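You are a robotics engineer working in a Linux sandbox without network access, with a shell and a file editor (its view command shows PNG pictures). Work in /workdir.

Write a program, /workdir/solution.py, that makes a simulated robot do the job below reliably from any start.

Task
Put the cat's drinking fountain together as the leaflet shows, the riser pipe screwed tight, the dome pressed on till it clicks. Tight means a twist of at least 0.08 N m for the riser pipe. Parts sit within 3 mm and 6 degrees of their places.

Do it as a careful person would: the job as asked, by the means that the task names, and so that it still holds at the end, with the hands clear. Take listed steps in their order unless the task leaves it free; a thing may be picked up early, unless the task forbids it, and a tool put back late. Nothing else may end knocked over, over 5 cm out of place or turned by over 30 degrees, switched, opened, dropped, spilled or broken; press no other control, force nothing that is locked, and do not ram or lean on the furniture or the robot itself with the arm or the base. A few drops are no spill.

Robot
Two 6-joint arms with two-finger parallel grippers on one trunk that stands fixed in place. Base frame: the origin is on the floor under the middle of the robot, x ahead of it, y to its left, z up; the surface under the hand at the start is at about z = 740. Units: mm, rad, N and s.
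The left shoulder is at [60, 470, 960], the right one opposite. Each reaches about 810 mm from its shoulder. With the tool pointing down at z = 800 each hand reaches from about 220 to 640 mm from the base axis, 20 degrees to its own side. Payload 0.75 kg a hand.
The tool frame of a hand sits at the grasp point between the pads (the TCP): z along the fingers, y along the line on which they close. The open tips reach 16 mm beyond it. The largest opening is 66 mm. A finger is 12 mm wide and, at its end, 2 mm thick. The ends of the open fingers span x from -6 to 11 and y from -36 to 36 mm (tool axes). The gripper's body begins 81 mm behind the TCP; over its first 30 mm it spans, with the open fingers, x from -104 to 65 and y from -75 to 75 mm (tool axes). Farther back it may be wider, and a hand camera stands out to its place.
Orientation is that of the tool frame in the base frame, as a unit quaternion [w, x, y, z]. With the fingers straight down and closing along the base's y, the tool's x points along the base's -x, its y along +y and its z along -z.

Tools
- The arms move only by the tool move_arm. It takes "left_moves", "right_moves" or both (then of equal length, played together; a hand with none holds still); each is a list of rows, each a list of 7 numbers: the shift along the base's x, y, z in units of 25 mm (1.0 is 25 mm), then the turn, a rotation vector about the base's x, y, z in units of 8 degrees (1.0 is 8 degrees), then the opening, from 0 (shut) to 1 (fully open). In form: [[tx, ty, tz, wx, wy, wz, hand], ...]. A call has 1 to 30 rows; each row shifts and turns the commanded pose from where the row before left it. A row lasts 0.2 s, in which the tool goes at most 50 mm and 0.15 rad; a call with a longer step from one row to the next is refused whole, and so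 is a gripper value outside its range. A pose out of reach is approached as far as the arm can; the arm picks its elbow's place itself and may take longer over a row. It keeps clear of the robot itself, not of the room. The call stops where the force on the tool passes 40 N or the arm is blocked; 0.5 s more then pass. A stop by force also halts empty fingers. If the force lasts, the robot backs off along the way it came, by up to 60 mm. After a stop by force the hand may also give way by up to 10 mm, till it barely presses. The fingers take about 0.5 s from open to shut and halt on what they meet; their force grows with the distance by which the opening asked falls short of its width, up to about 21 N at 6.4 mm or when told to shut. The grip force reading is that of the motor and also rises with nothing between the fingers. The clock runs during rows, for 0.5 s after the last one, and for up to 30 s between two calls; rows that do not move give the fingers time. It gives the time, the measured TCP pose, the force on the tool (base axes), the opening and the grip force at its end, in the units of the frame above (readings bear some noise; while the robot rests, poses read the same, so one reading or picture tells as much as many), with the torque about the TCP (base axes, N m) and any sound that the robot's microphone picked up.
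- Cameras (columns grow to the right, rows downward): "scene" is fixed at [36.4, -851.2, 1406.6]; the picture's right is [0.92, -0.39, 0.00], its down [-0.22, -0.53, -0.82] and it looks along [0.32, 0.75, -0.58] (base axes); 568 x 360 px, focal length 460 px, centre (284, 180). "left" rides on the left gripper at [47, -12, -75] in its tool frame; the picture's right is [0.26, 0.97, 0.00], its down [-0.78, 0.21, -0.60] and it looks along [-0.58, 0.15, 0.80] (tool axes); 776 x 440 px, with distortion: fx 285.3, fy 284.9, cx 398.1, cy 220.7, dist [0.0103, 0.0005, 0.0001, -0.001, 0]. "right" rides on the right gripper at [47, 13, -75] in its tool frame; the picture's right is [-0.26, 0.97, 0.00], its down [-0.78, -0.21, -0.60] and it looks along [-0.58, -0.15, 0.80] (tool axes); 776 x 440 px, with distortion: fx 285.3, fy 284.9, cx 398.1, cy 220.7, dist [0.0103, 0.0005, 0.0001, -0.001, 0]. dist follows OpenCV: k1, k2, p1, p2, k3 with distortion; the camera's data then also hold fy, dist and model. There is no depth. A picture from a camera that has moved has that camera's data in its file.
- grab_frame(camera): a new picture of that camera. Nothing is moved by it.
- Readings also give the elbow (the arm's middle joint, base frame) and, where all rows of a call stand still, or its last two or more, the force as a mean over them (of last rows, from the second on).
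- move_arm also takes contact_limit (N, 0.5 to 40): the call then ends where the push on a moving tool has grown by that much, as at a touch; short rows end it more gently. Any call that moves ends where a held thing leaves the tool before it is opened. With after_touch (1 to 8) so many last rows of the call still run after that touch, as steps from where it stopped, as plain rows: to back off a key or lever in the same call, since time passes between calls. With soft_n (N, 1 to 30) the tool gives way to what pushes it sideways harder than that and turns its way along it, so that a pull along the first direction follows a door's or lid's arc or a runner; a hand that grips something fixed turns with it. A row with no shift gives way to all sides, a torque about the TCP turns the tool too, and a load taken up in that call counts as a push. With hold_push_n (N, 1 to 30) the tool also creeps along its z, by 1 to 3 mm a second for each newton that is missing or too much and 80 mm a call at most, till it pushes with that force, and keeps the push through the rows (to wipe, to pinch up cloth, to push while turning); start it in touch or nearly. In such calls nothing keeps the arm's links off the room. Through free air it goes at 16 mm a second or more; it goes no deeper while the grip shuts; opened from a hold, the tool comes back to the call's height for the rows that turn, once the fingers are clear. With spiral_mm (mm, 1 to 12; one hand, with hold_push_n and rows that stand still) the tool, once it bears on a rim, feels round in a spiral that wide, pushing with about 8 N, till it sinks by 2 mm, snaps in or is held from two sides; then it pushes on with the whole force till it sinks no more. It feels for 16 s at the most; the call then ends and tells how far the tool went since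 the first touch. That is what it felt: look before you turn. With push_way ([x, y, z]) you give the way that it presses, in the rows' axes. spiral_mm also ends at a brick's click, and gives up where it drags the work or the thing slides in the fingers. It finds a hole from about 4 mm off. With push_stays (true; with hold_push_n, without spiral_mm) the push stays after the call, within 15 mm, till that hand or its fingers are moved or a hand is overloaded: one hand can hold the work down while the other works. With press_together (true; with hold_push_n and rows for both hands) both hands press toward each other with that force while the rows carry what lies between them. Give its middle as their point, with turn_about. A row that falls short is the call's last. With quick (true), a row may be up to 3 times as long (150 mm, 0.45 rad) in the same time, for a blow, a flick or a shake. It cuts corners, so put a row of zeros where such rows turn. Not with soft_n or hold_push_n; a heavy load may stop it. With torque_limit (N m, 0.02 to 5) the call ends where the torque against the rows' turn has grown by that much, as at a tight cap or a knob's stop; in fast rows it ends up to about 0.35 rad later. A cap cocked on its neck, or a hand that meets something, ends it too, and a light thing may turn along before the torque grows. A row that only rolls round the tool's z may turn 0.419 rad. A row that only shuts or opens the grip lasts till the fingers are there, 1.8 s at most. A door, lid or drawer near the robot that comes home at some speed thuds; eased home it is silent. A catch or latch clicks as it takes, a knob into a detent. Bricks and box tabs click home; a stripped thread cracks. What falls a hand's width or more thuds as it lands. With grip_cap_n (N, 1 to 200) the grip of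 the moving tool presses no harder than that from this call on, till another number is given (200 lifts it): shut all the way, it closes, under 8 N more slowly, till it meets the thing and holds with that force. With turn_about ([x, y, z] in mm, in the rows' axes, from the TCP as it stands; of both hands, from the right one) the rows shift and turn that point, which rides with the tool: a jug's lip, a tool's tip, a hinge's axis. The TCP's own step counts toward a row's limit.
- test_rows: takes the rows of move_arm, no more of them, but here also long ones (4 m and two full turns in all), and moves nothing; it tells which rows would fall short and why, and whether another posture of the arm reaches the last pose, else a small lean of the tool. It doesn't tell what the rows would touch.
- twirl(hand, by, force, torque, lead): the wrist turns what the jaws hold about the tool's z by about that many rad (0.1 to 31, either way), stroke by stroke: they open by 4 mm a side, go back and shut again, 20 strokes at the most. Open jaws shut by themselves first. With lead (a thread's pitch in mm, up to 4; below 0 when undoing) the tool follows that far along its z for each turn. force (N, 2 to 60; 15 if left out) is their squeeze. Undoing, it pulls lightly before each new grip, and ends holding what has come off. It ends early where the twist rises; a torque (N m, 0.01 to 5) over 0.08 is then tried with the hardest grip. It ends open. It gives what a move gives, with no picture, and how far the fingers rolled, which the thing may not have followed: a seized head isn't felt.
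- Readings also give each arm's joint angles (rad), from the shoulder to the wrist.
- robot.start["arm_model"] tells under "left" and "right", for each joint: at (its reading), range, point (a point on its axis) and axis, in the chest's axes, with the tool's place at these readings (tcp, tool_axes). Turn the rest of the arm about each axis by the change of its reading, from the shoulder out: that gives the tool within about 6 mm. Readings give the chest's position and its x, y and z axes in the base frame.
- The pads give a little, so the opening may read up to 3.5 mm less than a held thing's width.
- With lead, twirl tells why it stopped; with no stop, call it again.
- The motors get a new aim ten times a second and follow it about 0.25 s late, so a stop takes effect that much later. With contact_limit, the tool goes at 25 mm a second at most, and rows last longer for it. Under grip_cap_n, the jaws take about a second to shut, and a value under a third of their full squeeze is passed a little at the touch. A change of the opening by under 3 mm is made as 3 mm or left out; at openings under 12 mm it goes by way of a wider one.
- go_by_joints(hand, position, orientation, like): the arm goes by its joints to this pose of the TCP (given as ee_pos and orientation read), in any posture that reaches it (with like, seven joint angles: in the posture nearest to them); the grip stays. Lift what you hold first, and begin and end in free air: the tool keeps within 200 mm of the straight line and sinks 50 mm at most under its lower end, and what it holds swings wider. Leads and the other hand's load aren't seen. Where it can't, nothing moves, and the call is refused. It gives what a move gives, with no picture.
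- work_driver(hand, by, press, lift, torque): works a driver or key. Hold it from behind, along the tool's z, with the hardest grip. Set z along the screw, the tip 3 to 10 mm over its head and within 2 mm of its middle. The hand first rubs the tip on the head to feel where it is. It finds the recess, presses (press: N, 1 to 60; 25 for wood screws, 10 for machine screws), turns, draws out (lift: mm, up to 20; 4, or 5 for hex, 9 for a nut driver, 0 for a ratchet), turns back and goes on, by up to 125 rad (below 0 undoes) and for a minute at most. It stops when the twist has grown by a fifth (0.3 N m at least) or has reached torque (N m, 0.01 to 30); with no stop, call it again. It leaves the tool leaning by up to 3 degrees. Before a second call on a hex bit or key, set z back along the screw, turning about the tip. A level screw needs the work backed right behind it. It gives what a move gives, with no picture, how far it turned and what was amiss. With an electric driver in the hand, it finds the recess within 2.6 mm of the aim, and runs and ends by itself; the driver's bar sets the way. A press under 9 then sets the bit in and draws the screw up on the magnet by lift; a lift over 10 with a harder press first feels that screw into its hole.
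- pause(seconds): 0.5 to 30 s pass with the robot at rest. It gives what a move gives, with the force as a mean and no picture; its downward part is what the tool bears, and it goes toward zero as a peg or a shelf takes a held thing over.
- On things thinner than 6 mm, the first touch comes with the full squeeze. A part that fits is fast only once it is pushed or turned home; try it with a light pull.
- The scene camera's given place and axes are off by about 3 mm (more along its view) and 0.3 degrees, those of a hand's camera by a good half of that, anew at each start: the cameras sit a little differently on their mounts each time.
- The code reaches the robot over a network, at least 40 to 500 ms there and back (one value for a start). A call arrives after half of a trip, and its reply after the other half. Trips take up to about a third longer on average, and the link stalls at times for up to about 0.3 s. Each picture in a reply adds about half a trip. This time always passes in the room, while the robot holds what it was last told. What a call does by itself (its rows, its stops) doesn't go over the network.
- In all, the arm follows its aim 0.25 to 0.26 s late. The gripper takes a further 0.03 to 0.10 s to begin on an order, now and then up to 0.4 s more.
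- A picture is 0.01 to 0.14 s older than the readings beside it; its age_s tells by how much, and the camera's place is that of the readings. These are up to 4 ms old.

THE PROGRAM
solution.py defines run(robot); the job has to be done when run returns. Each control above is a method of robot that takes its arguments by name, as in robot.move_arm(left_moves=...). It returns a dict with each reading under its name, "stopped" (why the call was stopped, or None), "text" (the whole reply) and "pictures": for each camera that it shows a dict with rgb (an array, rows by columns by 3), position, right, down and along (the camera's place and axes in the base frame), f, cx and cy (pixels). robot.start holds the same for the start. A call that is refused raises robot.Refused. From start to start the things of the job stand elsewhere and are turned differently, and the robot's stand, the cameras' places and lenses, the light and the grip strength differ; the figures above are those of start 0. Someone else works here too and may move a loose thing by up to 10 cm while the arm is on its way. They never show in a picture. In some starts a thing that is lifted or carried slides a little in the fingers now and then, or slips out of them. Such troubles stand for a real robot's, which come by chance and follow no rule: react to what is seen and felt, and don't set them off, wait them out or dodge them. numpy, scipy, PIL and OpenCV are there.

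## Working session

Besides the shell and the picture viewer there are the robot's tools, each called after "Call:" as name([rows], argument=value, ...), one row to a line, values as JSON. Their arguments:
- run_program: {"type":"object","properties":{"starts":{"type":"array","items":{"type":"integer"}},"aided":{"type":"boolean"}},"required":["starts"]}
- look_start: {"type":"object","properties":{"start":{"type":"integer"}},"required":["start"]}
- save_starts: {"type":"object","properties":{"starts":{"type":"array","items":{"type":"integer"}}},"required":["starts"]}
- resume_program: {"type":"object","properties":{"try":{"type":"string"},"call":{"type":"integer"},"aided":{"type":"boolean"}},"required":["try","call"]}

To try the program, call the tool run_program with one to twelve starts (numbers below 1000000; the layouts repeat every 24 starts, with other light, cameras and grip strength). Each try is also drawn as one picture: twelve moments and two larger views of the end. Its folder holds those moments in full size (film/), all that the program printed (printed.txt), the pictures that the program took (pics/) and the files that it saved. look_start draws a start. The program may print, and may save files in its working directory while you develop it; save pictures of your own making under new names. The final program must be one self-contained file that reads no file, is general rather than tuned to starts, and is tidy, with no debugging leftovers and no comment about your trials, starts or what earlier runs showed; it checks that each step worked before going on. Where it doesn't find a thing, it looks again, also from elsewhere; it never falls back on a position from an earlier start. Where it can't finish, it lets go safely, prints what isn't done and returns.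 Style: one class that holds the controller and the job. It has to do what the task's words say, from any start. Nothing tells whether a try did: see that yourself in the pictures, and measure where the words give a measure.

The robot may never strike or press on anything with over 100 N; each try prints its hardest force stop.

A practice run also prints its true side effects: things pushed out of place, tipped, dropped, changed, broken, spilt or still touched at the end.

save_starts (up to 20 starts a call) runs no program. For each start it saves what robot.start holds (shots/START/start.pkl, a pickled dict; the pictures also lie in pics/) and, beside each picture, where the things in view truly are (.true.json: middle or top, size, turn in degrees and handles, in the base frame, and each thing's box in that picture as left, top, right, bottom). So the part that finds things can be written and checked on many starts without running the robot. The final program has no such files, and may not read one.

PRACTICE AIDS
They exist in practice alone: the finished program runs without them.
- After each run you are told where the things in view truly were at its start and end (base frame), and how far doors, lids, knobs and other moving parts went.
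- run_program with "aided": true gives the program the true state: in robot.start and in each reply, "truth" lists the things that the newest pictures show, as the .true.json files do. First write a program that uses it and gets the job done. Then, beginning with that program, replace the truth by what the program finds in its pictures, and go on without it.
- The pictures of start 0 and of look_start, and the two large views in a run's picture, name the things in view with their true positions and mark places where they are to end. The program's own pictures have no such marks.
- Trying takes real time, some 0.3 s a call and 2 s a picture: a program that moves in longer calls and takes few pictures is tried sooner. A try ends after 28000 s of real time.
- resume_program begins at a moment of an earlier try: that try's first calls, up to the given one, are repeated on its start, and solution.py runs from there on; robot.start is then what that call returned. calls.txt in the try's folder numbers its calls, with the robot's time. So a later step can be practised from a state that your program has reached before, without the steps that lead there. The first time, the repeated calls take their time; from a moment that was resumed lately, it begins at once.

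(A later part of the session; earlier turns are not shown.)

```bash
cd /workdir; cat src/c_vision.py src/k_class.py
```

```text
# ------------------------------------------------------------------------------------------- pictures

CHANNELS = {'light': (.34, .33, .33), 'red': (1, 0, 0), 'blue': (-1, 0, .6), 'yellow': (.5, .5, -1), 'green': (-.5, 1, -.5),
            'orange': (1, -.5, -.5), 'teal': (-1, .5, .5), 'white': (1.5, 0, -.8)}


def make_view(picture):
    axes = Rotation.from_matrix(np.array([picture['right'], picture['down'], picture['along']]).T).as_matrix()
    return Record(pose=pose(picture['position'], axes), rgb=np.asarray(picture['rgb'], np.float32), layers={},
                  focal=np.array([picture['f'], picture.get('fy', picture['f'])]),
                  centre=np.array([picture['cx'], picture['cy']]) - .5, distortion=picture.get('dist', np.zeros(5)))


def layer(view, channel, blur=.7):
    if (channel, blur) not in view.layers:
        view.layers[channel, blur] = cv2.GaussianBlur(view.rgb @ np.float32(CHANNELS[channel]), (0, 0), blur)
    return view.layers[channel, blur]


def slope(view, channel, blur):
    """The channel's gradient, levelled off so that strong edges count alike."""
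    if (channel, -blur) not in view.layers:
        g = np.dstack(np.gradient(layer(view, channel, blur))[::-1]) * np.float32(blur)
        view.layers[channel, -blur] = view.free[..., None] * g / np.sqrt((g ** 2).sum(2, keepdims=True) + 40)
    return view.layers[channel, -blur]


def project(view, X):
    """Pixels of points given in the camera's axes."""
    x, y = (np.clip(X[..., k] / np.maximum(X[..., 2], 1), -4, 4) for k in (0, 1))
    k1, k2, p1, p2, k3 = view.distortion
    r = x * x + y * y
    swell = 1 + r * (k1 + r * (k2 + r * k3))
    return np.stack([x * swell + 2 * p1 * x * y + p2 * (r + 2 * x * x),
                     y * swell + 2 * p2 * x * y + p1 * (r + 2 * y * y)], -1) * view.focal + view.centre


def sample(image, pixels, border=cv2.BORDER_REPLICATE):
    values = cv2.remap(image, pixels.reshape(len(pixels), -1, 2).astype(np.float32), None, cv2.INTER_LINEAR, borderMode=border)
    return values.reshape(pixels.shape[:-1] + image.shape[2:])


def hidden(shape, points, eye, margin, beyond=False):
    """Whether the shape, grown by margin, lies on the way from the eye to each point (all in its own axes)."""
    rays = points - eye
    covered = np.zeros(len(points), bool)
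    nearest = np.clip(-(rays @ eye) / (rays ** 2).sum(1), 0, 9 if beyond else 1)
    close = np.linalg.norm(eye + nearest[:, None] * rays, axis=1) < np.hypot(shape.radius, max(shape.high[2], -shape.low[2])) + 9
    for planes in shape.solids if close.any() else ():
        rate = rays[close] @ planes[:, :3].T + 1e-9
        t = (margin - planes[:, :3] @ eye - planes[:, 3]) / rate
        covered[close] |= np.where(rate < 0, t, 0).max(1) < np.where(rate > 0, t, 9).min(1).clip(None, 9 if beyond else 1)
    if shape.bore and not beyond:
        radius, low, high = shape.bore
        through = np.ones(len(points), bool)
        for z in (high, np.maximum(points[:, 2], low)):
            crossing = eye + rays * ((z - eye[2]) / (rays[:, 2] - 1e-9))[:, None]
            through &= np.hypot(*crossing.T[:2]) < radius - margin
        covered &= ~through
    return covered


def in_sight(view, T, points, screens):
    """Which points of a thing at T lie in the picture and behind none of the screens (shape, pose, margin)."""
    X = transform(inverse(view.pose) @ T, points)
    pixels = project(view, X)
    seen = (X[:, 2] > 25) & (pixels > 4).all(1) & (pixels < np.array(view.rgb.shape[1::-1]) - 5).all(1)
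    for shape, place, margin in screens:
        if seen.any():
            back = inverse(place)
            seen[seen] = ~hidden(shape, transform(back @ T, points[seen]), transform(back, view.pose[:3, 3]), margin)
    return seen


def outline(view, shape, T, spacing):
    """Points along the curves that the shape doesn't hide itself, with inward normals in the picture."""
    C = inverse(view.pose) @ T
    eye = inverse(C)[:3, 3]
    pieces = []
    for index, line in enumerate(shape.curves):
        corners = line.points
        if line.role != 'edge':
            ahead = corners.mean(0) - eye
            across = np.cross(ahead, (.6, .8, 0))
            basis = np.array([across, np.cross(ahead, across), ahead])
            X = (corners - eye) @ (basis.T / np.linalg.norm(basis, axis=1))
            if X[:, 2].min() < 1:
                continue
            corners = corners[cv2.convexHull(np.float32(X[:, :2] / X[:, 2:]), returnPoints=False, clockwise=True)[:, 0]]
        sides = np.roll(corners, -1, 0) - corners
        rays = corners + sides / 2 - eye
        lengths = np.linalg.norm(np.cross(sides, rays), axis=1) / (rays ** 2).sum(1) * view.focal[0] + 1e-9
        ends = np.cumsum(lengths)
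        count = int(np.clip(ends[-1] / spacing, 10, 250))
        along = (np.arange(count) + .5) * ends[-1] / count
        k = np.searchsorted(ends, along)
        points = corners[k] + sides[k] * (1 - (ends[k] - along) / lengths[k])[:, None]
        keep = ~hidden(shape, points, eye, -.6, beyond=line.role == 'skyline')
        pieces.append(np.c_[points, sides[k] / np.linalg.norm(sides[k], axis=1)[:, None], np.full(count, index)][keep])
    table = np.vstack(pieces + [np.zeros((0, 7))])
    points = table[:, :3]
    tangents = project(view, transform(C, points + .05 * table[:, 3:6])) - project(view, transform(C, points))
    normals = tangents[:, ::-1] * [1, -1] / (np.linalg.norm(tangents, axis=1)[:, None] + 1e-12)
    return points, normals, table[:, 6].astype(int)


def signed(line, steps):
    return line.sign * steps if line.sign else np.abs(steps)


def find_edges(view, shape, T, screens, reach):
    """For each outline point in sight: the point, its normal, the likeliest edge pixel nearby, its clarity and trust."""
    points, normals, curves = outline(view, shape, T, 4.)
    seen = in_sight(view, T, points, screens)
    points, normals, curves = points[seen], normals[seen], curves[seen]
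    pixels = project(view, transform(inverse(view.pose) @ T, points))
    strength = np.zeros(len(points))
    offsets = np.arange(-reach - 1.5, reach + 1.6, .5)
    for index in np.unique(curves):
        own, line = curves == index, shape.curves[index]
        n = normals[own, None, None]
        strips = pixels[own, None, None] + offsets[:, None, None] * n + np.arange(-1, 2)[:, None] * n[..., ::-1] * [1, -1]
        profile = sample(layer(view, line.channel), strips).mean(2)
        step = signed(line, profile[:, 4:] - profile[:, :-4]) / 2
        before, peak, after = step[:, :-2], step[:, 1:-1], step[:, 2:]
        merit = np.where((peak >= before) & (peak > after), peak, 0) * np.exp(-(offsets[3:-3] / reach) ** 2)
        best = np.arange(len(merit)), merit.argmax(1)
        between = (before - after)[best] / np.minimum((before - 2 * peak + after)[best], -1e-6)
        pixels[own] += (offsets[3:-3][best[1]] + .25 * between.clip(-1, 1))[:, None] * normals[own]
        strength[own] = peak[best] * (merit[best] > 0) / line.contrast
    return points, normals, pixels, np.clip(strength - .6, 0, 1), np.array([line.trust for line in shape.curves])[curves]


def find_dots(view, shape, T, screens):
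    """The like for the small dark holes; each counts once along each of the picture's axes."""
    wider = [(other, place, margin + 3) for other, place, margin in screens] + [(shape, T, -.3)]
    points = shape.dots[in_sight(view, T, shape.dots, wider)]
    if not len(points):
        return points, np.zeros((0, 2)), np.zeros((0, 2)), np.zeros(0), np.zeros(0)
    C = inverse(view.pose) @ T
    patch = np.array([(x, y, 0) for x in range(-6, 7) for y in range(-6, 7) if x * x + y * y <= 36]) * .75
    centres = points.copy()
    for _ in range(3):
        grey = sample(layer(view, 'light'), project(view, transform(C, centres[:, None] + patch)))
        light, dark = np.percentile(grey, 60, axis=1), grey.min(1)
        mass = np.maximum((.6 * light + .4 * dark)[:, None] - grey, 0) + 1e-9
        mass /= mass.sum(1, keepdims=True)
        centres += mass @ patch
    weights = np.clip((light - dark - 10) / 25, 0, 1) * (mass @ (patch ** 2).sum(1) < 5.3)
    return (np.repeat(points, 2, 0), np.tile(np.eye(2), (len(points), 1)),
            np.repeat(project(view, transform(C, centres)), 2, 0), np.repeat(weights, 2), np.full(2 * len(points), 3.))


def align(view, shape, T, span, swing):
    """The best match of the outline within span mm and swing rad of T, sought in the level plane, coarse to fine."""
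    pixel = np.linalg.norm(T[:3, 3] - view.pose[:3, 3]) / view.focal[0]
    swing = 0 if shape.is_round else swing
    step = max(span / 9, 1.5 * pixel)
    while True:
        blur = round(max(1.2, .6 * step / pixel), 1)
        grid = np.arange(-np.ceil(span / step), np.ceil(span / step) + 1) * step
        shifts = np.array([(x, y, 0) for x in grid for y in grid])
        turn = 1.6 * step / shape.radius
        best = -np.inf, T
        for angle in np.linspace(-swing, swing, 2 * int(np.ceil(swing / turn)) + 1):
            trial = nudged(T, [0, 0, 0, 0, 0, angle])
            points, normals, curves = outline(view, shape, trial, max(5., 2 * blur))
            X = transform(inverse(view.pose) @ trial, points)[:, None] + shifts @ view.pose[:3, :3]
            score = np.zeros(len(shifts))
            for index in np.unique(curves):
                own, line = curves == index, shape.curves[index]
                slopes = sample(slope(view, line.channel, blur), project(view, X[own]), cv2.BORDER_CONSTANT)
                score += signed(line, np.einsum('psk,pk->ps', slopes, normals[own])).sum(0)
            score /= np.sqrt(len(points) + 1)
            if score.max() > best[0]:
                best = score.max(), pose(shifts[score.argmax()]) @ trial
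        T = best[1]
        if step < 2 * pixel:
            return T
        span, swing, step = 1.2 * step, min(swing, 1.2 * turn), max(step / 3, 1.5 * pixel)


def pixel_rates(view, points, normals, origin):
    """How far world points move along their normals in the picture, per twist about origin."""
    X = transform(inverse(view.pose), points)
    scaled = normals * view.focal / X[:, 2:]
    rate = np.c_[scaled, -(scaled * X[:, :2]).sum(1) / X[:, 2]] @ view.pose[:3, :3].T
    return np.c_[rate, np.cross(points - origin, rate)]


def fit(view, shapes, expected, starts, covariance, screens, reaches=(7, 5, 3.5, 2.5, 2)):
    """Fits the camera and the shapes to the picture, given the covariance of their twists from where they are expected.

    Gives the poses, the picture's information (matrix and vector), and for each shape how many points
    were in sight and the share of them that met an edge."""
    camera = view.pose
    expected, poses = [camera] + expected, [camera] + starts
    twists = np.concatenate([difference(a, b) for a, b in zip(poses, expected)])
    for reach in reaches:
        carried = poses[0] @ inverse(camera)
        matches = []
        for k, shape in enumerate(shapes, 1):
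            cover = [(other, carried @ place, margin) for other, place, margin in screens]
            cover += [(other, poses[j], 1.) for j, other in enumerate(shapes, 1) if j != k]
            found = [find_edges(view, shape, poses[k], cover, reach)]
            if reach < 4:
                found.append(find_dots(view, shape, poses[k], cover))
            matches.append([np.concatenate(column) for column in zip(*found)])
        for cutoff in (1.5 * reach, reach, max(.7 * reach, 1.5)):
            matrix, vector, scores = np.zeros_like(covariance), np.zeros(len(covariance)), []
            for k, (points, normals, pixels, weights, trust) in enumerate(matches, 1):
                points = transform(poses[k], points)
                miss = ((pixels - project(view, transform(inverse(view.pose), points))) * normals).sum(1)
                trust = trust * weights * np.maximum(1 - (miss / cutoff) ** 2, 0) ** 2 / (.5 * reach) ** 2
                J = np.zeros((len(points), len(covariance)))
                J[:, :6] = -pixel_rates(view, points, normals, poses[0][:3, 3])
                J[:, 6 * k:6 * k + 6] = pixel_rates(view, points, normals, poses[k][:3, 3])
                matrix += J.T @ (J * trust[:, None])
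                vector += J.T @ (trust * (miss + J @ twists))
                scores.append(Record(count=len(points), share=((np.abs(miss) < 1.2) & (weights > .2)).sum() / max(len(points), 1)))
            twists = covariance @ np.linalg.solve(np.eye(len(covariance)) + matrix @ covariance, vector)
            poses = [nudged(T, twist) for T, twist in zip(expected, twists.reshape(-1, 6))]
            view.pose = poses[0]
    view.pose = camera
    surprise = twists @ np.linalg.solve(covariance, twists)
    return Record(poses=poses[1:], camera=poses[0], matrix=matrix, vector=vector, scores=scores, surprise=surprise)


def blobs(view, shape, screens, count):
    """Places on the table where the shape's mark shows, the plainest first."""
    channel, sign, height, radius, _ = shape.mark
    step = max(2., radius / 6)
    grid = np.stack(np.meshgrid(np.arange(150, 740, step), np.arange(-700, 700, step), [TABLE + 2 + height]), -1)[:, :, 0]
    pixels = project(view, transform(inverse(view.pose), grid))
    valid = sample(view.free, pixels, cv2.BORDER_CONSTANT)
    values = sign * sample(layer(view, channel), pixels) * valid
    (inner, seen), (outer, around) = [[cv2.GaussianBlur(image, (0, 0), share * radius / step) for image in (values, valid)]
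                                      for share in (.55, 1.4)]
    contrast = (inner / (seen + .01) - outer / (around + .01)) * np.minimum(seen, .7) / .7
    peaks = (contrast == cv2.dilate(contrast, np.ones((7, 7)))) & (contrast > 4)
    places = grid[peaks][np.argsort(-contrast[peaks])]
    for other, T, margin in screens:
        places = places[~hidden(other, transform(inverse(T), places), transform(inverse(T), view.pose[:3, 3]), margin, True)]
    return places[:count, :2]


# -------------------------------------------------------------------------------------------- the job

ORDER = ('basin', 'pump', 'foam 1', 'foam 2', 'pipe', 'deck', 'filter 1', 'filter 2', 'dish', 'spacer', 'saucer', 'dome')
PARTS = ('basin', 'deck', 'dish', 'saucer', 'filter 1', 'filter 2', 'pipe', 'dome', 'foam 1', 'foam 2', 'pump', 'spacer')
TRAYS = {'tray 1': 'deck', 'tray 2': 'dish'}
FOUND_AFTER = {'tray 1': ['deck'], 'tray 2': ['dish'], 'spacer': ['deck', 'dish', 'saucer'], 'dome': ['saucer']}
THINGS = PARTS + tuple(TRAYS) + ('socket',)
JOINTS, FLEX, MOUNT, DRIFT = slice(0, 6), slice(6, 12), slice(12, 18), slice(18, 24)
ARM_SPREAD = np.r_[.02, .02, .02, .05, .03, .035, 0, .0015, .0025, .01, .01, 0, 1.5, 1.5, 1.8, .003, .003, .003,
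                   .5, .5, .5, .0015, .0015, .0015]
PICTURE_SPREAD = np.r_[.1, .1, .15, .0007, .0007, .0007]
OUTLINE_SPREAD = np.r_[.12, .12, .25, .003, .003, .001]
MASSES = {'pump': .07, 'deck': .13, 'dish': .19}
SAFE_HEIGHT = 925.
PITCH, TIGHT = 1.5, .08
PAD = np.array([3.8, 0, 10.])


def pocket(height, length, width):
< truncated lines 268-269 >
...  size = np.array([length, width])
    return Record(height=height, corner=size / 2, tilt=np.minimum(5.5 / size, .2), inset=2.8, dip=3.8)


def peg(height, radius):
    """A close fit in a part's bore."""
    return Record(height=height, corner=np.full(2, .7 * radius), tilt=np.full(2, .085), inset=-1.1, dip=2.5)


def wide(height):
    """A fit that is met by sight alone."""
    return Record(height=height, inset=0)


def task(on, seats, gates, width, hold, force, yaws=(0, np.pi), leans=(0, .1, .2, .3, .4, .5), pad=PAD):
    """How a part goes in: its seats on another part, the fits on its way down, and how it is held."""
    return Record(on=on, seats=seats, gates=gates, width=width, hold=hold, force=force, yaws=yaws, leans=leans, pad=pad)


ROUND = np.arange(24) * np.pi / 12
TASKS = {
    'pump': task('basin', [(0, 0, 6)], [pocket(10, 44, 36)], 36, (0, 0, 22), 200),
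    'foam': task('basin', [(34.55, 0, 6), (-34.55, 0, 6)], [pocket(10, 16, 34)], 32.5, (0, 0, 21), 5),
    'pipe': task('pump', [(0, 0, 32.4)], [wide(9)], 16, (0, 0, 72), 200, ROUND, (0,), np.array([0, 0, 10.])),
    'deck': task('basin', [(0, 0, 42)], [wide(91), peg(80, 8.5), wide(20)], 30, (0, 0, 13), 200, ROUND),
    'filter': task('deck', [(55, 0, 4.6), (-55, 0, 4.6)], [pocket(4.2, 45, 90)], 45, (-20, 0, 13.5), 12,
                   (np.pi / 2, -np.pi / 2), (.26, .35, .45)),
    'dish': task('basin', [(0, 0, 56)], [wide(77), peg(66, 8.5), wide(6)], 29.4, (0, 0, 19), 200, ROUND),
    'spacer': task('dish', [(0, 0, 26)], [wide(51), peg(40, 9)], 27, (0, 0, 13), 15, ROUND),
    'saucer': task('spacer', [(0, 0, 22)], [wide(29), peg(18, 9)], 26.8, (0, 0, 14), 15, ROUND),
    'dome': task('pipe', [(0, 0, 85)], [wide(10)], 39.6, (0, 0, 9), 200, ROUND),
}


class Fountain:
    def __init__(self, robot):
        self.robot = robot
        self.arms = {
            hand: Record(name=hand, slot=24 * k, error=np.zeros(24), q=None, read_bias=np.zeros(6), opening=FULL_OPENING,
                         calibrated=False,
                         lead=np.c_[np.zeros(6), SLACK], lead_cov=np.array([np.diag([0, (.2 * s) ** 2]) for s in SLACK]))
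            for k, hand in enumerate(HANDS)}
        self.things = {name: Record(name=name, slot=48 + 6 * k, shape=SHAPES[name.split()[0]], task=TASKS.get(name.split()[0]),
                                    parent=None, offset=None, seat=None, home=None)
                       for k, name in enumerate(THINGS)}
        self.covariance = np.diag(np.r_[ARM_SPREAD, ARM_SPREAD, np.zeros(6 * len(THINGS))] ** 2)
        self.done, self.clicked = [], False
        self.take_readings(robot.start)
        for hand, arm in self.arms.items():
            arm.mount = inverse(forward(hand, arm.q)) @ make_view(robot.start['pictures'][hand]).pose
            self.find_aim(hand)

    # ------------------------------------------------------------------------------------------ belief

    def weight(self, hand, q):
        return weight_torque(hand, q, sum(MASSES.get(name, 0) for name, thing in self.things.items() if thing.parent == hand))

    def joint_error(self, hand, q):
        error = self.arms[hand].error
        return error[JOINTS] + error[FLEX] * (self.weight(hand, q) - USUAL_LOAD)

    def tool(self, hand):
        """Where the tool truly is."""
        arm = self.arms[hand]
        return nudged(forward(hand, arm.q + self.joint_error(hand, arm.q)), arm.error[DRIFT])

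    def joints_for(self, hand, T):
        """The joint readings at which the tool truly is at T."""
        q = solve_joints(hand, nudged(T, -self.arms[hand].error[DRIFT]))
        return q - self.joint_error(hand, q - self.arms[hand].error[JOINTS])

    def note_joints(self, hand, q):
        """Takes new joint angles; what was learnt of the error at the old ones fades with the way gone."""
        arm = self.arms[hand]
        if arm.q is not None:
            kept = np.exp(-np.linalg.norm((q - arm.q) * [1, 1, .6, .6, .4, .3]) / .5)
            own = arm.slot + np.arange(24)[DRIFT]
            arm.error[DRIFT] *= kept
            self.covariance[own] *= kept
            self.covariance[:, own] *= kept
            self.covariance[own, own] += (1 - kept ** 2) * ARM_SPREAD[DRIFT] ** 2
        arm.q = q

    def where(self, name):
        if name is None or name in HANDS:
            return self.tool(name) if name else np.eye(4)
        return self.where(self.things[name].parent) @ self.things[name].offset

    def sensitivity(self, name, point):
        """The twist, at a point, of a tool or thing per change of the belief."""
        rates = np.zeros((6, len(self.covariance)))
        if name in HANDS:
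            arm = self.arms[name]
            J = jacobian(name, arm.q + self.joint_error(name, arm.q))
            rates[:, arm.slot:arm.slot + 24] = np.c_[J, J * (self.weight(name, arm.q) - USUAL_LOAD), np.zeros((6, 6)), np.eye(6)]
        elif name:
            thing = self.things[name]
            rates = self.sensitivity(thing.parent, self.where(name)[:3, 3])
            rates[:, thing.slot:thing.slot + 6] = in_axes(self.where(thing.parent))
        return carry_over(point - self.where(name)[:3, 3]) @ rates

    def attach(self, name, parent, T, spread):
        """Believes afresh that a thing is at T, and that it goes along with parent: a hand, a thing or None."""
        thing = self.things[name]
        own = thing.slot + np.arange(6)
        base = self.where(parent)
        axes = in_axes(base)
        thing.parent, thing.offset = parent, inverse(base) @ T
        self.covariance[own] = self.covariance[:, own] = 0
        self.covariance[np.ix_(own, own)] = axes.T @ np.diag(np.square(spread)) @ axes

    def loosen(self, name, spread):
        """Allows for a thing's having moved."""
        own = self.things[name].slot + np.arange(6)
        axes = in_axes(self.where(self.things[name].parent))
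        self.covariance[np.ix_(own, own)] += axes.T @ np.diag(np.square(spread)) @ axes

    def forget(self, name):
        self.things[name].parent = self.things[name].offset = None

    def known(self, name):
        thing = self.things[name]
        return thing.offset is not None and (thing.parent not in self.things or self.known(thing.parent))

    def fingers(self, hand):
        return [(FINGERS[side], self.tool(hand) @ pose((0, side * self.arms[hand].gap / 2, 0))) for side in (1, -1)]

    # ------------------------------------------------------------------------------------------ seeing

    def take_view(self, hand, picture=None):
        arm = self.arms[hand]
        view = make_view(picture or self.robot.grab_frame(camera=hand)['pictures'][hand])
        q = solve_joints(hand, view.pose @ inverse(arm.mount))
        arm.read_bias += .5 * (q - arm.read - arm.read_bias)
        self.note_joints(hand, q)
        view.hand, view.pose = hand, self.camera(hand)
        rows, columns = view.rgb.shape[:2]
        pixels = np.stack(np.meshgrid(np.arange(2, columns, 4), np.arange(2, rows, 4)), -1).reshape(-1, 2)
        far = np.c_[(pixels - view.centre) / view.focal, np.ones(len(pixels))] * 200
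        free = in_sight(view, view.pose, far, [(shape, T, 3.) for shape, T in self.fingers(hand)])
        view.free = cv2.resize(np.float32(free).reshape(-1, len(range(2, columns, 4))), (columns, rows))
        return view

    def camera(self, hand):
        arm = self.arms[hand]
        return self.tool(hand) @ nudged(arm.mount, arm.error[MOUNT])

    def camera_sensitivity(self, hand):
        rates = self.sensitivity(hand, self.camera(hand)[:3, 3])
        rates[:, self.arms[hand].slot + np.arange(24)[MOUNT]] = in_axes(self.tool(hand))
        return rates

    def screens(self, but=()):
        """All that may hide something, with the margins to keep from it."""
        return ([(shape, T, 2.5) for hand in HANDS for shape, T in self.fingers(hand)]
                + [(thing.shape, self.where(name), 1.) for name, thing in self.things.items()
                   if self.known(name) and name not in but and name not in TRAYS])

    def match(self, view, shapes, poses, rates, screens, starts=None, **options):
        """Fits shapes whose poses depend on the belief by these rates; changes nothing."""
        view.pose = self.camera(view.hand)
        rates = np.vstack([self.camera_sensitivity(view.hand)] + rates)
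        covariance = rates @ self.covariance @ rates.T + np.diag(np.r_[PICTURE_SPREAD, np.tile(OUTLINE_SPREAD, len(shapes))] ** 2)
        if starts is None:
            starts = []
            for k, (shape, T) in enumerate(zip(shapes, poses), 1):
                relative = np.zeros((6, len(covariance)))
                relative[:, :6], relative[:, 6 * k:6 * k + 6] = -carry_over(T[:3, 3] - view.pose[:3, 3]), np.eye(6)
                spread = np.sqrt(np.diag(relative @ covariance @ relative.T))
                pixel = np.linalg.norm(T[:3, 3] - view.pose[:3, 3]) / view.focal[0]
                span = 3 * spread[:3].max()
                starts.append(align(view, shape, T, span, min(3 * spread[5], np.pi / 2)) if span > 7 * pixel else T)
        result = fit(view, shapes, poses, starts, covariance, screens, **options)
        result.rates, result.covariance = rates, covariance
        return result

    def match_things(self, view, names, starts=None, shapes=None):
        poses = [self.where(name) for name in names]
        return self.match(view, shapes or [self.things[name].shape for name in names], poses,
                          [self.sensitivity(name, T[:3, 3]) for name, T in zip(names, poses)], self.screens(names), starts)

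    def absorb(self, view, result):
        """Corrects the belief by a match."""
        link = self.covariance @ result.rates.T
        gain = link @ np.linalg.inv(np.eye(len(result.matrix)) + result.matrix @ result.covariance)
        change = gain @ result.vector
        self.covariance -= gain @ result.matrix @ link.T
        self.covariance = (self.covariance + self.covariance.T) / 2
        for arm in self.arms.values():
            arm.error += change[arm.slot:arm.slot + 24]
        for thing in self.things.values():
            if thing.offset is not None:
                thing.offset = nudged(thing.offset, change[thing.slot:thing.slot + 6])
        view.pose = self.camera(view.hand)

    def shown(self, view, name):
        """How many points of a thing's outline the picture should show, and what share of all they are."""
        T = self.where(name)
        points = outline(view, self.things[name].shape, T, 4.)[0]
        count = in_sight(view, T, points, self.screens([name])).sum()
        return count, count / max(len(points), 1)

    def calibrate_camera(self, view):
        """Tells from the open fingers how the camera sits on its hand."""
        shapes, poses = map(list, zip(*self.fingers(view.hand)))
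        rates = [self.sensitivity(view.hand, T[:3, 3]) for T in poses]
        result = self.match(view, shapes, poses, rates, [], poses, reaches=(16, 10, 6, 3.5, 2))
        if min(score.share for score in result.scores) > .75 and result.surprise < 40:
            self.absorb(view, result)
            return True
        return False

    def faces(self, view, name):
        """Whether a thing is seen from near and steep enough to go by."""
        ray = view.pose[:3, 3] - self.where(name)[:3, 3]
        return np.linalg.norm(ray) < min(520, 2.2 * ray[2])

    def observe(self, view, wanted=None):
        """Corrects the belief by the things that the picture shows as expected; tells which these are."""
        names = [name for name in PARTS if self.known(name) and self.shown(view, name)[0] >= 16
                 and (name == wanted or self.faces(view, name))]
        while names:
            result = self.match_things(view, names)
            shares = [score.share * (score.count >= 12) - (.5 if name == 'basin' else .7) for name, score in zip(names, result.scores)]
            if min(shares) >= 0:
                self.absorb(view, result)
                break
            del names[int(np.argmin(shares))]
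        return names

    def ground(self, name, x, y):
        """The height of what a loose thing stands on, and the doubt about it."""
        if name == 'basin' or name in TRAYS:
            return TABLE, .1
        if name in TRAYS.values():
            return TABLE + 4, .3
        trays = [distance_to(SHAPES['tray'], self.where(tray), [(x, y, TABLE + 2)]) for tray in TRAYS if self.known(tray)]
        if min(trays, default=1) < 0:
            return TABLE + 4, .3
        return (TABLE, .3) if len(trays) == 2 else (TABLE + 2, 2)

    def detect(self, view, name):
        """Seeks a thing that stands anywhere in the picture."""
        shape = Record(**vars(self.things[name].shape))
        shape.curves = shape.plain
        self.forget(name)
        if not all(map(self.known, FOUND_AFTER.get(name, ()))):
            return False
        if name in TRAYS:
            places, span = [self.where(TRAYS[name])[:2, 3]], 100
        else:
            places, span = blobs(view, shape, self.screens(), 3), shape.mark[4]
        best = None
        for x, y in places:
            T = align(view, shape, upright(x, y, self.ground(name, x, y)[0]), span, np.pi / 2)
            T[2, 3], doubt = self.ground(name, *T[:2, 3])
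            spread = [30, 30, doubt, .002, .002, .3]
            self.attach(name, None, T, spread)
            result = self.match_things(view, [name], [T], [shape])
            score, visible = result.scores[0], self.shown(view, name)[1]
            enough = visible > .4 and score.share > .8 if name in TRAYS else visible > .6 and score.share > .7
            if enough and score.count >= 16 and result.surprise < 30 and not (best and best[0] > score.share):
                best = score.share, T, spread, result
        self.forget(name)
        if best:
            self.attach(name, None, *best[1:3])
            self.absorb(view, best[3])
        return bool(best)

    def sight(self, hand, name):
        """Takes a picture and tells whether it shows a thing, allowing for its having shifted a little."""
        view = self.take_view(hand)
        if name in self.observe(view, name):
            return True
        if not self.known(name) or self.shown(view, name)[0] < 16:
            return False
        before, trials = self.covariance, []
        for size, least in ((0, .48), (3, .6), (10, .66)):
            tipping = .01 * size * (self.things[name].parent is not None)
            self.covariance = before.copy()
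            self.loosen(name, [size, size, 50 * tipping, tipping, tipping, .02 * size])
            result = self.match_things(view, [name])
            trials.append((result.scores[0].share * (result.scores[0].count >= 12) - least, self.covariance, result))
        merit, covariance, result = max(trials, key=lambda trial: trial[0])
        self.covariance = covariance if merit >= 0 else before
        if merit >= 0:
            self.absorb(view, result)
        return merit >= 0
```

```bash
cd /workdir; cat src/m_motion.py src/p_job.py
```

```text
    # ------------------------------------------------------------------------------------------ motion

    def take_readings(self, reply):
        self.reply = reply
        self.clicked |= bool(re.search('heard:.*(snap|click)', reply['text']))
        for hand, arm in self.arms.items():
            q = np.array(reply[hand + '_joint angles'])[[0, 1, 3, 4, 5, 6]] * JOINT_SIGNS[hand]
            J, miss = jacobian(hand, q)[:3], reply[hand + '_ee_pos'] - forward(hand, q)[:3, 3]
            arm.read = q + J.T @ np.linalg.solve(J @ J.T + 1e4 * np.eye(3), miss)
            arm.gap = reply[hand + '_finger_gap']
            self.note_joints(hand, arm.read + arm.read_bias)

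    def find_aim(self, hand):
        """Tells from the motors' torque where the robot holds the command, which some calls move."""
        arm = self.arms[hand]
        _, axes, points = chain(hand, arm.q)
        torque = (np.cross(axes, points[3] - points) @ self.reply[hand + '_contact_force'] / 1000
                  + axes @ self.reply[hand + '_wrist_torque'])
        arm.aim = forward(hand, arm.q - SAG * self.weight(hand, arm.q) - COMPLIANCE * torque)
        arm.lead[:, 0] = 0
        arm.lead_cov[:, 0, :] = arm.lead_cov[:, :, 0] = 0
        arm.lead_cov[:, 0, 0] = .004 ** 2

    def drive(self, hand, path, free=True, push=(0, 0, 0), **options):
        """Plays joint waypoints, each led by what its joints need to overcome weight and friction and to push."""
        arm = self.arms[hand]
        start = arm.q.copy()
        steps = np.diff(np.vstack([start, path]), axis=0)
        ways = np.sign(steps) * np.clip(np.abs(steps).sum(0) / .003, 0, 1)
        rows = []
        pushes = np.vstack([np.zeros(3), np.broadcast_to(push, (len(path), 3))]) / 1000
        for q, way, force in zip(np.vstack([start, path]), np.vstack([ways[:1], ways]), pushes):
            lead = arm.lead[:, 0] + way * arm.lead[:, 1] + COMPLIANCE * (force @ jacobian(hand, q)[:3])
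            aim = forward(hand, q - SAG * self.weight(hand, q) + lead)
            twist = difference(aim, arm.aim)
            parts = int(max(np.linalg.norm(twist[:3]) / 49, np.linalg.norm(twist[3:]) / .148)) + 1
            rows += [[*(twist[:3] / 25 / parts), *(np.degrees(twist[3:]) / 8 / parts), arm.opening / FULL_OPENING]] * parts
            arm.aim = aim
        for first in range(0, len(rows), 30):
            self.take_readings(self.robot.move_arm(**{hand + '_moves': rows[first:first + 30]}, **options))
            stopped = self.reply['stopped'] or 'out of reach' in self.reply['text']
            if stopped:
                self.find_aim(hand)
            self.check_hold(hand)
            if stopped:
                return False
        if free and np.abs(path[-1] - arm.q).max() > .022:
            self.find_aim(hand)
        elif free:
            self.learn_lead(hand, ways[-1], path[-1] - arm.q, arm.q - start)
        return True

    def held_by(self, hand):
        return next((name for name, thing in self.things.items() if thing.parent == hand), None)

    def check_hold(self, hand):
        name = self.held_by(hand)
        if name and (self.arms[hand].gap < self.things[name].task.width - 9 or 'left the' in (self.reply['stopped'] or '')):
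            raise InterruptedError(f'the {name} slipped out of the fingers')

    def learn_lead(self, hand, way, miss, moved):
        """Filters each joint's steady offset and its slack from how far it ended short."""
        arm = self.arms[hand]
        arm.lead_cov += np.diag([1, .1]) * (.0005 ** 2 + .002 ** 2 * np.linalg.norm(moved))
        for j in range(6):
            slipped = np.sign(way[j] if abs(way[j]) == 1 else moved[j] * (abs(moved[j]) > .002))
            if slipped:
                h = np.array([1, slipped])
                gain = arm.lead_cov[j] @ h / (h @ arm.lead_cov[j] @ h + SCATTER[j] ** 2 + (.01 * moved[j]) ** 2)
                arm.lead[j] += gain * np.clip(miss[j] + (way[j] - slipped) * arm.lead[j, 1], -.01, .01)
                arm.lead_cov[j] -= np.outer(gain, h @ arm.lead_cov[j])
        arm.lead[:, 1] = np.clip(arm.lead[:, 1], .4 * SLACK, 2 * SLACK)

    def line(self, hand, start, goal, step):
        """Joint waypoints of a straight move that eases out and keeps the wrist's roll within its range."""
        rolls = [self.joints_for(hand, T)[5] for T in (start, goal)]
        ends = [T @ pose(rotation=rot_z(-roll)) for T, roll in zip((start, goal), rolls)]
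        twist, roll = difference(ends[1], ends[0]), rolls[1] - rolls[0]
        turn = np.linalg.norm(twist[3:] + roll * goal[:3, 2])
        count = int(max(np.linalg.norm(twist[:3]) / step, turn / min(.13, step / 150))) + 1
        shares = np.r_[np.arange(1, count), count - .5, count - .2, count] / count
        return [self.joints_for(hand, nudged(ends[0], s * twist) @ pose(rotation=rot_z(rolls[0] + s * roll))) for s in shares]

    def move(self, hand, *goals, step=35., **options):
        """Takes the true tool through these poses; step is the way per row."""
        path = []
        for start, goal in zip((self.tool(hand),) + goals, goals):
            path += self.line(hand, start, goal, step)
        return self.drive(hand, path, **options)

    def grip(self, hand, opening, force=200):
        self.arms[hand].opening = opening
        self.take_readings(self.robot.move_arm(**{hand + '_moves': [[0] * 6 + [opening / FULL_OPENING]]}, grip_cap_n=force))

    def travel(self, hand, goal, height=SAFE_HEIGHT):
        """Goes to a pose by way of a safe height, with the other hand out of the way."""
        for other in HANDS:
            if other != hand and SIDE[other] * self.tool(other)[1, 3] < 340:
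                self.move(other, *self.route(other, pointing_down((290, 400 * SIDE[other], 990)), SAFE_HEIGHT))
        return self.move(hand, *self.route(hand, goal, height))

    def route(self, hand, goal, height):
        ends = self.tool(hand), goal
        return [within_reach(hand, raised(T, height - T[2, 3])) for T in ends if T[2, 3] < height] + [goal]

    def reaches(self, hand, T, margin=0.):
        """Whether the joints allow a pose and it keeps the hand off the robot's base."""
        q = self.joints_for(hand, T)
        corners = transform(forward(hand, q), HAND_CORNERS)
        return ((q > JOINT_LOW + margin).all() and (q < JOINT_HIGH - margin).all()
                and ((corners[:, 0] > BASE_FRONT + 8) | (corners[:, 2] > BASE_TOP)).all())

    def room(self, T, opening, but):
        """How far the fingers of a tool at T stay from the things around."""
        points = transform(T, finger_skin(opening))
        return min([distance_to(thing.shape, self.where(name), points) for name, thing in self.things.items()
                    if self.known(name) and name not in but and name not in TRAYS
                    and np.linalg.norm(self.where(name)[:2, 3] - T[:2, 3]) < thing.shape.radius + 80], default=50)

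    # ----------------------------------------------------------------------------------------- finding

    def survey(self, wanted, thorough=False):
        """Looks over the table, from more and more places, till the wanted things are found."""
        first = [(300, 270, 1000, .26, -.25, FULL_OPENING), (370, 270, 1000, .26, 0, 0), (490, 270, 990, .26, 0, 0),
                 (380, 90, 980, .6, -.15, FULL_OPENING)]
        more = [(240, 270, 1000, .26, 0, 0), (530, 270, 1000, .26, .17, 0), (330, 430, 980, 0, -.25, FULL_OPENING),
                (450, 400, 930, 0, -.1, FULL_OPENING), (430, 180, 930, .4, -.1, FULL_OPENING), (260, 60, 960, 1, -.2, FULL_OPENING)]
        for places in (first, more):
            for hand in HANDS:
                arm = self.arms[hand]
                for x, y, z, yaw, lean, opening in places:
                    if all(self.known(name) or name in TRAYS for name in wanted) and not (thorough and places is first):
                        return True
                    arm.opening = opening
                    self.travel(hand, within_reach(hand, pointing_down((x, y * SIDE[hand], z), -yaw * SIDE[hand], lean)))
                    view = self.take_view(hand)
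                    if opening and not arm.calibrated:
                        arm.calibrated = self.calibrate_camera(view)
                    self.observe(view)
                    for name in wanted:
                        if not self.known(name):
                            self.detect(view, name)
        return all(self.known(name) or name in TRAYS for name in wanted)

    def approach(self, name, plan):
        """Brings a hand over a loose part as plan(name) says, and follows the part if it has been moved."""
        for _ in range(5):
            if not self.known(name) and not self.survey([name]):
                raise RuntimeError(f"I can't find the {name}")
            way = plan(name)
            hand, expected = way.hand, self.where(name)
            self.arms[hand].opening = FULL_OPENING
            self.travel(hand, raised(expected @ way.grip, 45))
            self.loosen(name, [1, 1, 0, 0, 0, .01])
            if self.sight(hand, name):
                change = difference(self.where(name), expected)
                if np.linalg.norm(change[:2]) < 12 and (abs(change[5]) < .15 or self.things[name].shape.is_round):
                    return way
            else:
                self.travel(hand, within_reach(hand, pose((0, 0, 170)) @ expected @ way.grip))
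                view = self.take_view(hand)
                self.forget(name)
                self.observe(view)
                self.detect(view, name)
        raise RuntimeError(f"I can't get a good look at the {name}")

    def take_hold(self, name, way, width, force):
        """Goes down onto a part and shuts the fingers; tells whether it is between them."""
        hand = way.hand
        self.arms[hand].opening = way.opening
        self.move(hand, raised(self.where(name) @ way.grip, 14), step=15)
        self.loosen(name, [.5, .5, 0, 0, 0, .005])
        if not self.sight(hand, name):
            return False
        for _ in range(3):
            goal = self.where(name) @ way.grip
            if not self.move(hand, goal, step=6):
                return False
            if np.abs(difference(self.tool(hand), goal)[:3]).max() < 1.3:
                break
        self.grip(hand, 0, force)
        return -5 < self.arms[hand].gap - width < 2

    def let_go(self, hand, opening, height=45):
        self.grip(hand, opening)
        self.move(hand, within_reach(hand, raised(self.tool(hand), height), 592), step=12)

    # ------------------------------------------------------------------------------------------- basin

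    def basin_clearance(self, T):
        """How far the basin at T would be from the trays, the loose parts and the robot's base."""
        rim = transform(T, BASIN_RIM)
        gaps = [distance_to(thing.shape, self.where(name), rim) - (0 if name in TRAYS else 10)
                for name, thing in self.things.items()
                if self.known(name) and name != 'basin' and self.where(name)[2, 3] < TABLE + 3]
        return min(gaps + [rim[:, 0].min() - BASE_FRONT])

    def strain(self, T):
        """By how much the arms would be overstretched, or cramped by their base, in fitting the parts to a basin at T."""
        reaches = [np.linalg.norm(T[:3, 3] + (0, 0, 370) - shoulder(hand)) for hand in HANDS]
        filters = [hand for hand in HANDS if SIDE[hand] * self.where('deck')[1, 3] > 0]
        reaches += [min(np.linalg.norm(transform(T, (x, y, 280)) - shoulder(hand)) for y in (90, -90) for hand in filters)
                    for x in (55, -55)]
        return max(max(reaches) - 575, 290 + 15 * abs(T[0, 0]) - T[0, 3])

    def plan_drag(self, name):
        """A spot for the basin, a free way there, and the hold on its wall that gets it farthest along that way."""
        start = self.where(name)
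        spots = [upright(x, y, TABLE, yaw_of(start) + turn)
                 for x, y, turn in product(range(295, 350, 10), range(-50, 61, 10), np.arange(-4, 5) * .2)]
        spots = [(max(self.strain(T), -20) + 15 * abs(difference(T, start)[5]), T) for T in spots]
        spots = [(cost + 1.5 * max(0, 18 - self.basin_clearance(T)), T) for cost, T in sorted(spots, key=lambda s: s[0])[:250]]
        routes = []
        for cost, spot in sorted(spots, key=lambda s: s[0])[:6]:
            for share, aside in product((.6, .9), (0, 20, -20, 40, -40)):
                via = nudged(start, share * difference(spot, start) + [0, aside, 0, 0, 0, 0])
                path = between(start, via, 20) + between(via, spot, 20)
                routes.append((cost + .1 * abs(aside) + 2 * max(0, 12 - min(map(self.basin_clearance, path[1:]))), path))
        path, holds = min(routes, key=lambda r: r[0])[1], []
        pull = path[-1][:2, 3] - start[:2, 3]
        pull /= np.linalg.norm(pull) + 1e-9
        for hand, wall, along, sense, lean in product(HANDS, range(4), (0, 20, -20, 40, -40), (0, np.pi), np.arange(0, .7, .1)):
            grip = upright(0, 0, 0, wall * np.pi / 2) @ pointing_down((along, 98.7 if wall % 2 else 73.7, 54), sense, lean) @ pose(-PAD)
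            if self.reaches(hand, start @ grip, .05) and self.reaches(hand, raised(start @ grip, 45), .02):
                way = list(takewhile(lambda T: self.reaches(hand, T @ grip, .03), path))
                lever = (start @ grip)[:2, 3] - start[:2, 3]
                if way:
                    cost = (abs(lever[0] * pull[1] - lever[1] * pull[0]) + 15 * (lever @ pull < 0) + 60 * lean
                            + .5 * np.linalg.norm(way[-1][:2, 3] - path[-1][:2, 3]) + 40 * (len(way) < min(3, len(path))))
                    holds.append((cost, Record(hand=hand, grip=grip, opening=36, path=way)))
        if not holds:
            raise RuntimeError("I can't reach the basin")
        return min(holds, key=lambda h: h[0])[1]

    def drag(self, way):
        """Slides the held basin along a way, pulling as hard as its friction takes."""
        hand, path = way.hand, way.path
        held = inverse(self.where('basin')) @ self.tool(hand)
        for pull in (6., 8.):
            poses = [self.tool(hand)] + [T @ held for T in path]
            poses = poses[:1] + [T for A, B in zip(poses, poses[1:]) for T in between(A, B, 10)]
            steps = np.diff([T[:3, 3] for T in poses], axis=0) * [1, 1, 0]
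            pushes = pull * steps / (np.linalg.norm(steps, axis=1)[:, None] + 1e-9)
            if not self.drive(hand, [self.joints_for(hand, T) for T in poses[1:]], free=False, push=pushes):
                break
            path = path[-1:]
            if np.linalg.norm(difference(self.tool(hand), poses[-1])[:2]) < 7:
                break
        T = self.tool(hand) @ inverse(held)
        self.attach('basin', None, upright(*T[:2, 3], TABLE, yaw_of(T)), [10, 10, .1, .002, .002, .15])

    def draw_basin_near(self):
        """Slides the basin to where both hands can work in it from above."""
        for tolerance in (0, 5, 8, 12, 15, 15):
            if self.strain(self.where('basin')) < tolerance:
                return
            way = self.approach('basin', self.plan_drag)
            hand = way.hand
            if self.take_hold('basin', way, 2.5, 200):
                self.drag(way)
            self.let_go(hand, 30)
            self.arms[hand].opening = FULL_OPENING
            self.travel(hand, within_reach(hand, pointing_down((*self.where('basin')[:2, 3], 900), -SIDE[hand], -.2)))
            if not self.sight(hand, 'basin'):
                self.forget('basin')
                if not self.survey(['basin']):
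                    break
        raise RuntimeError("I can't draw the basin near")
```

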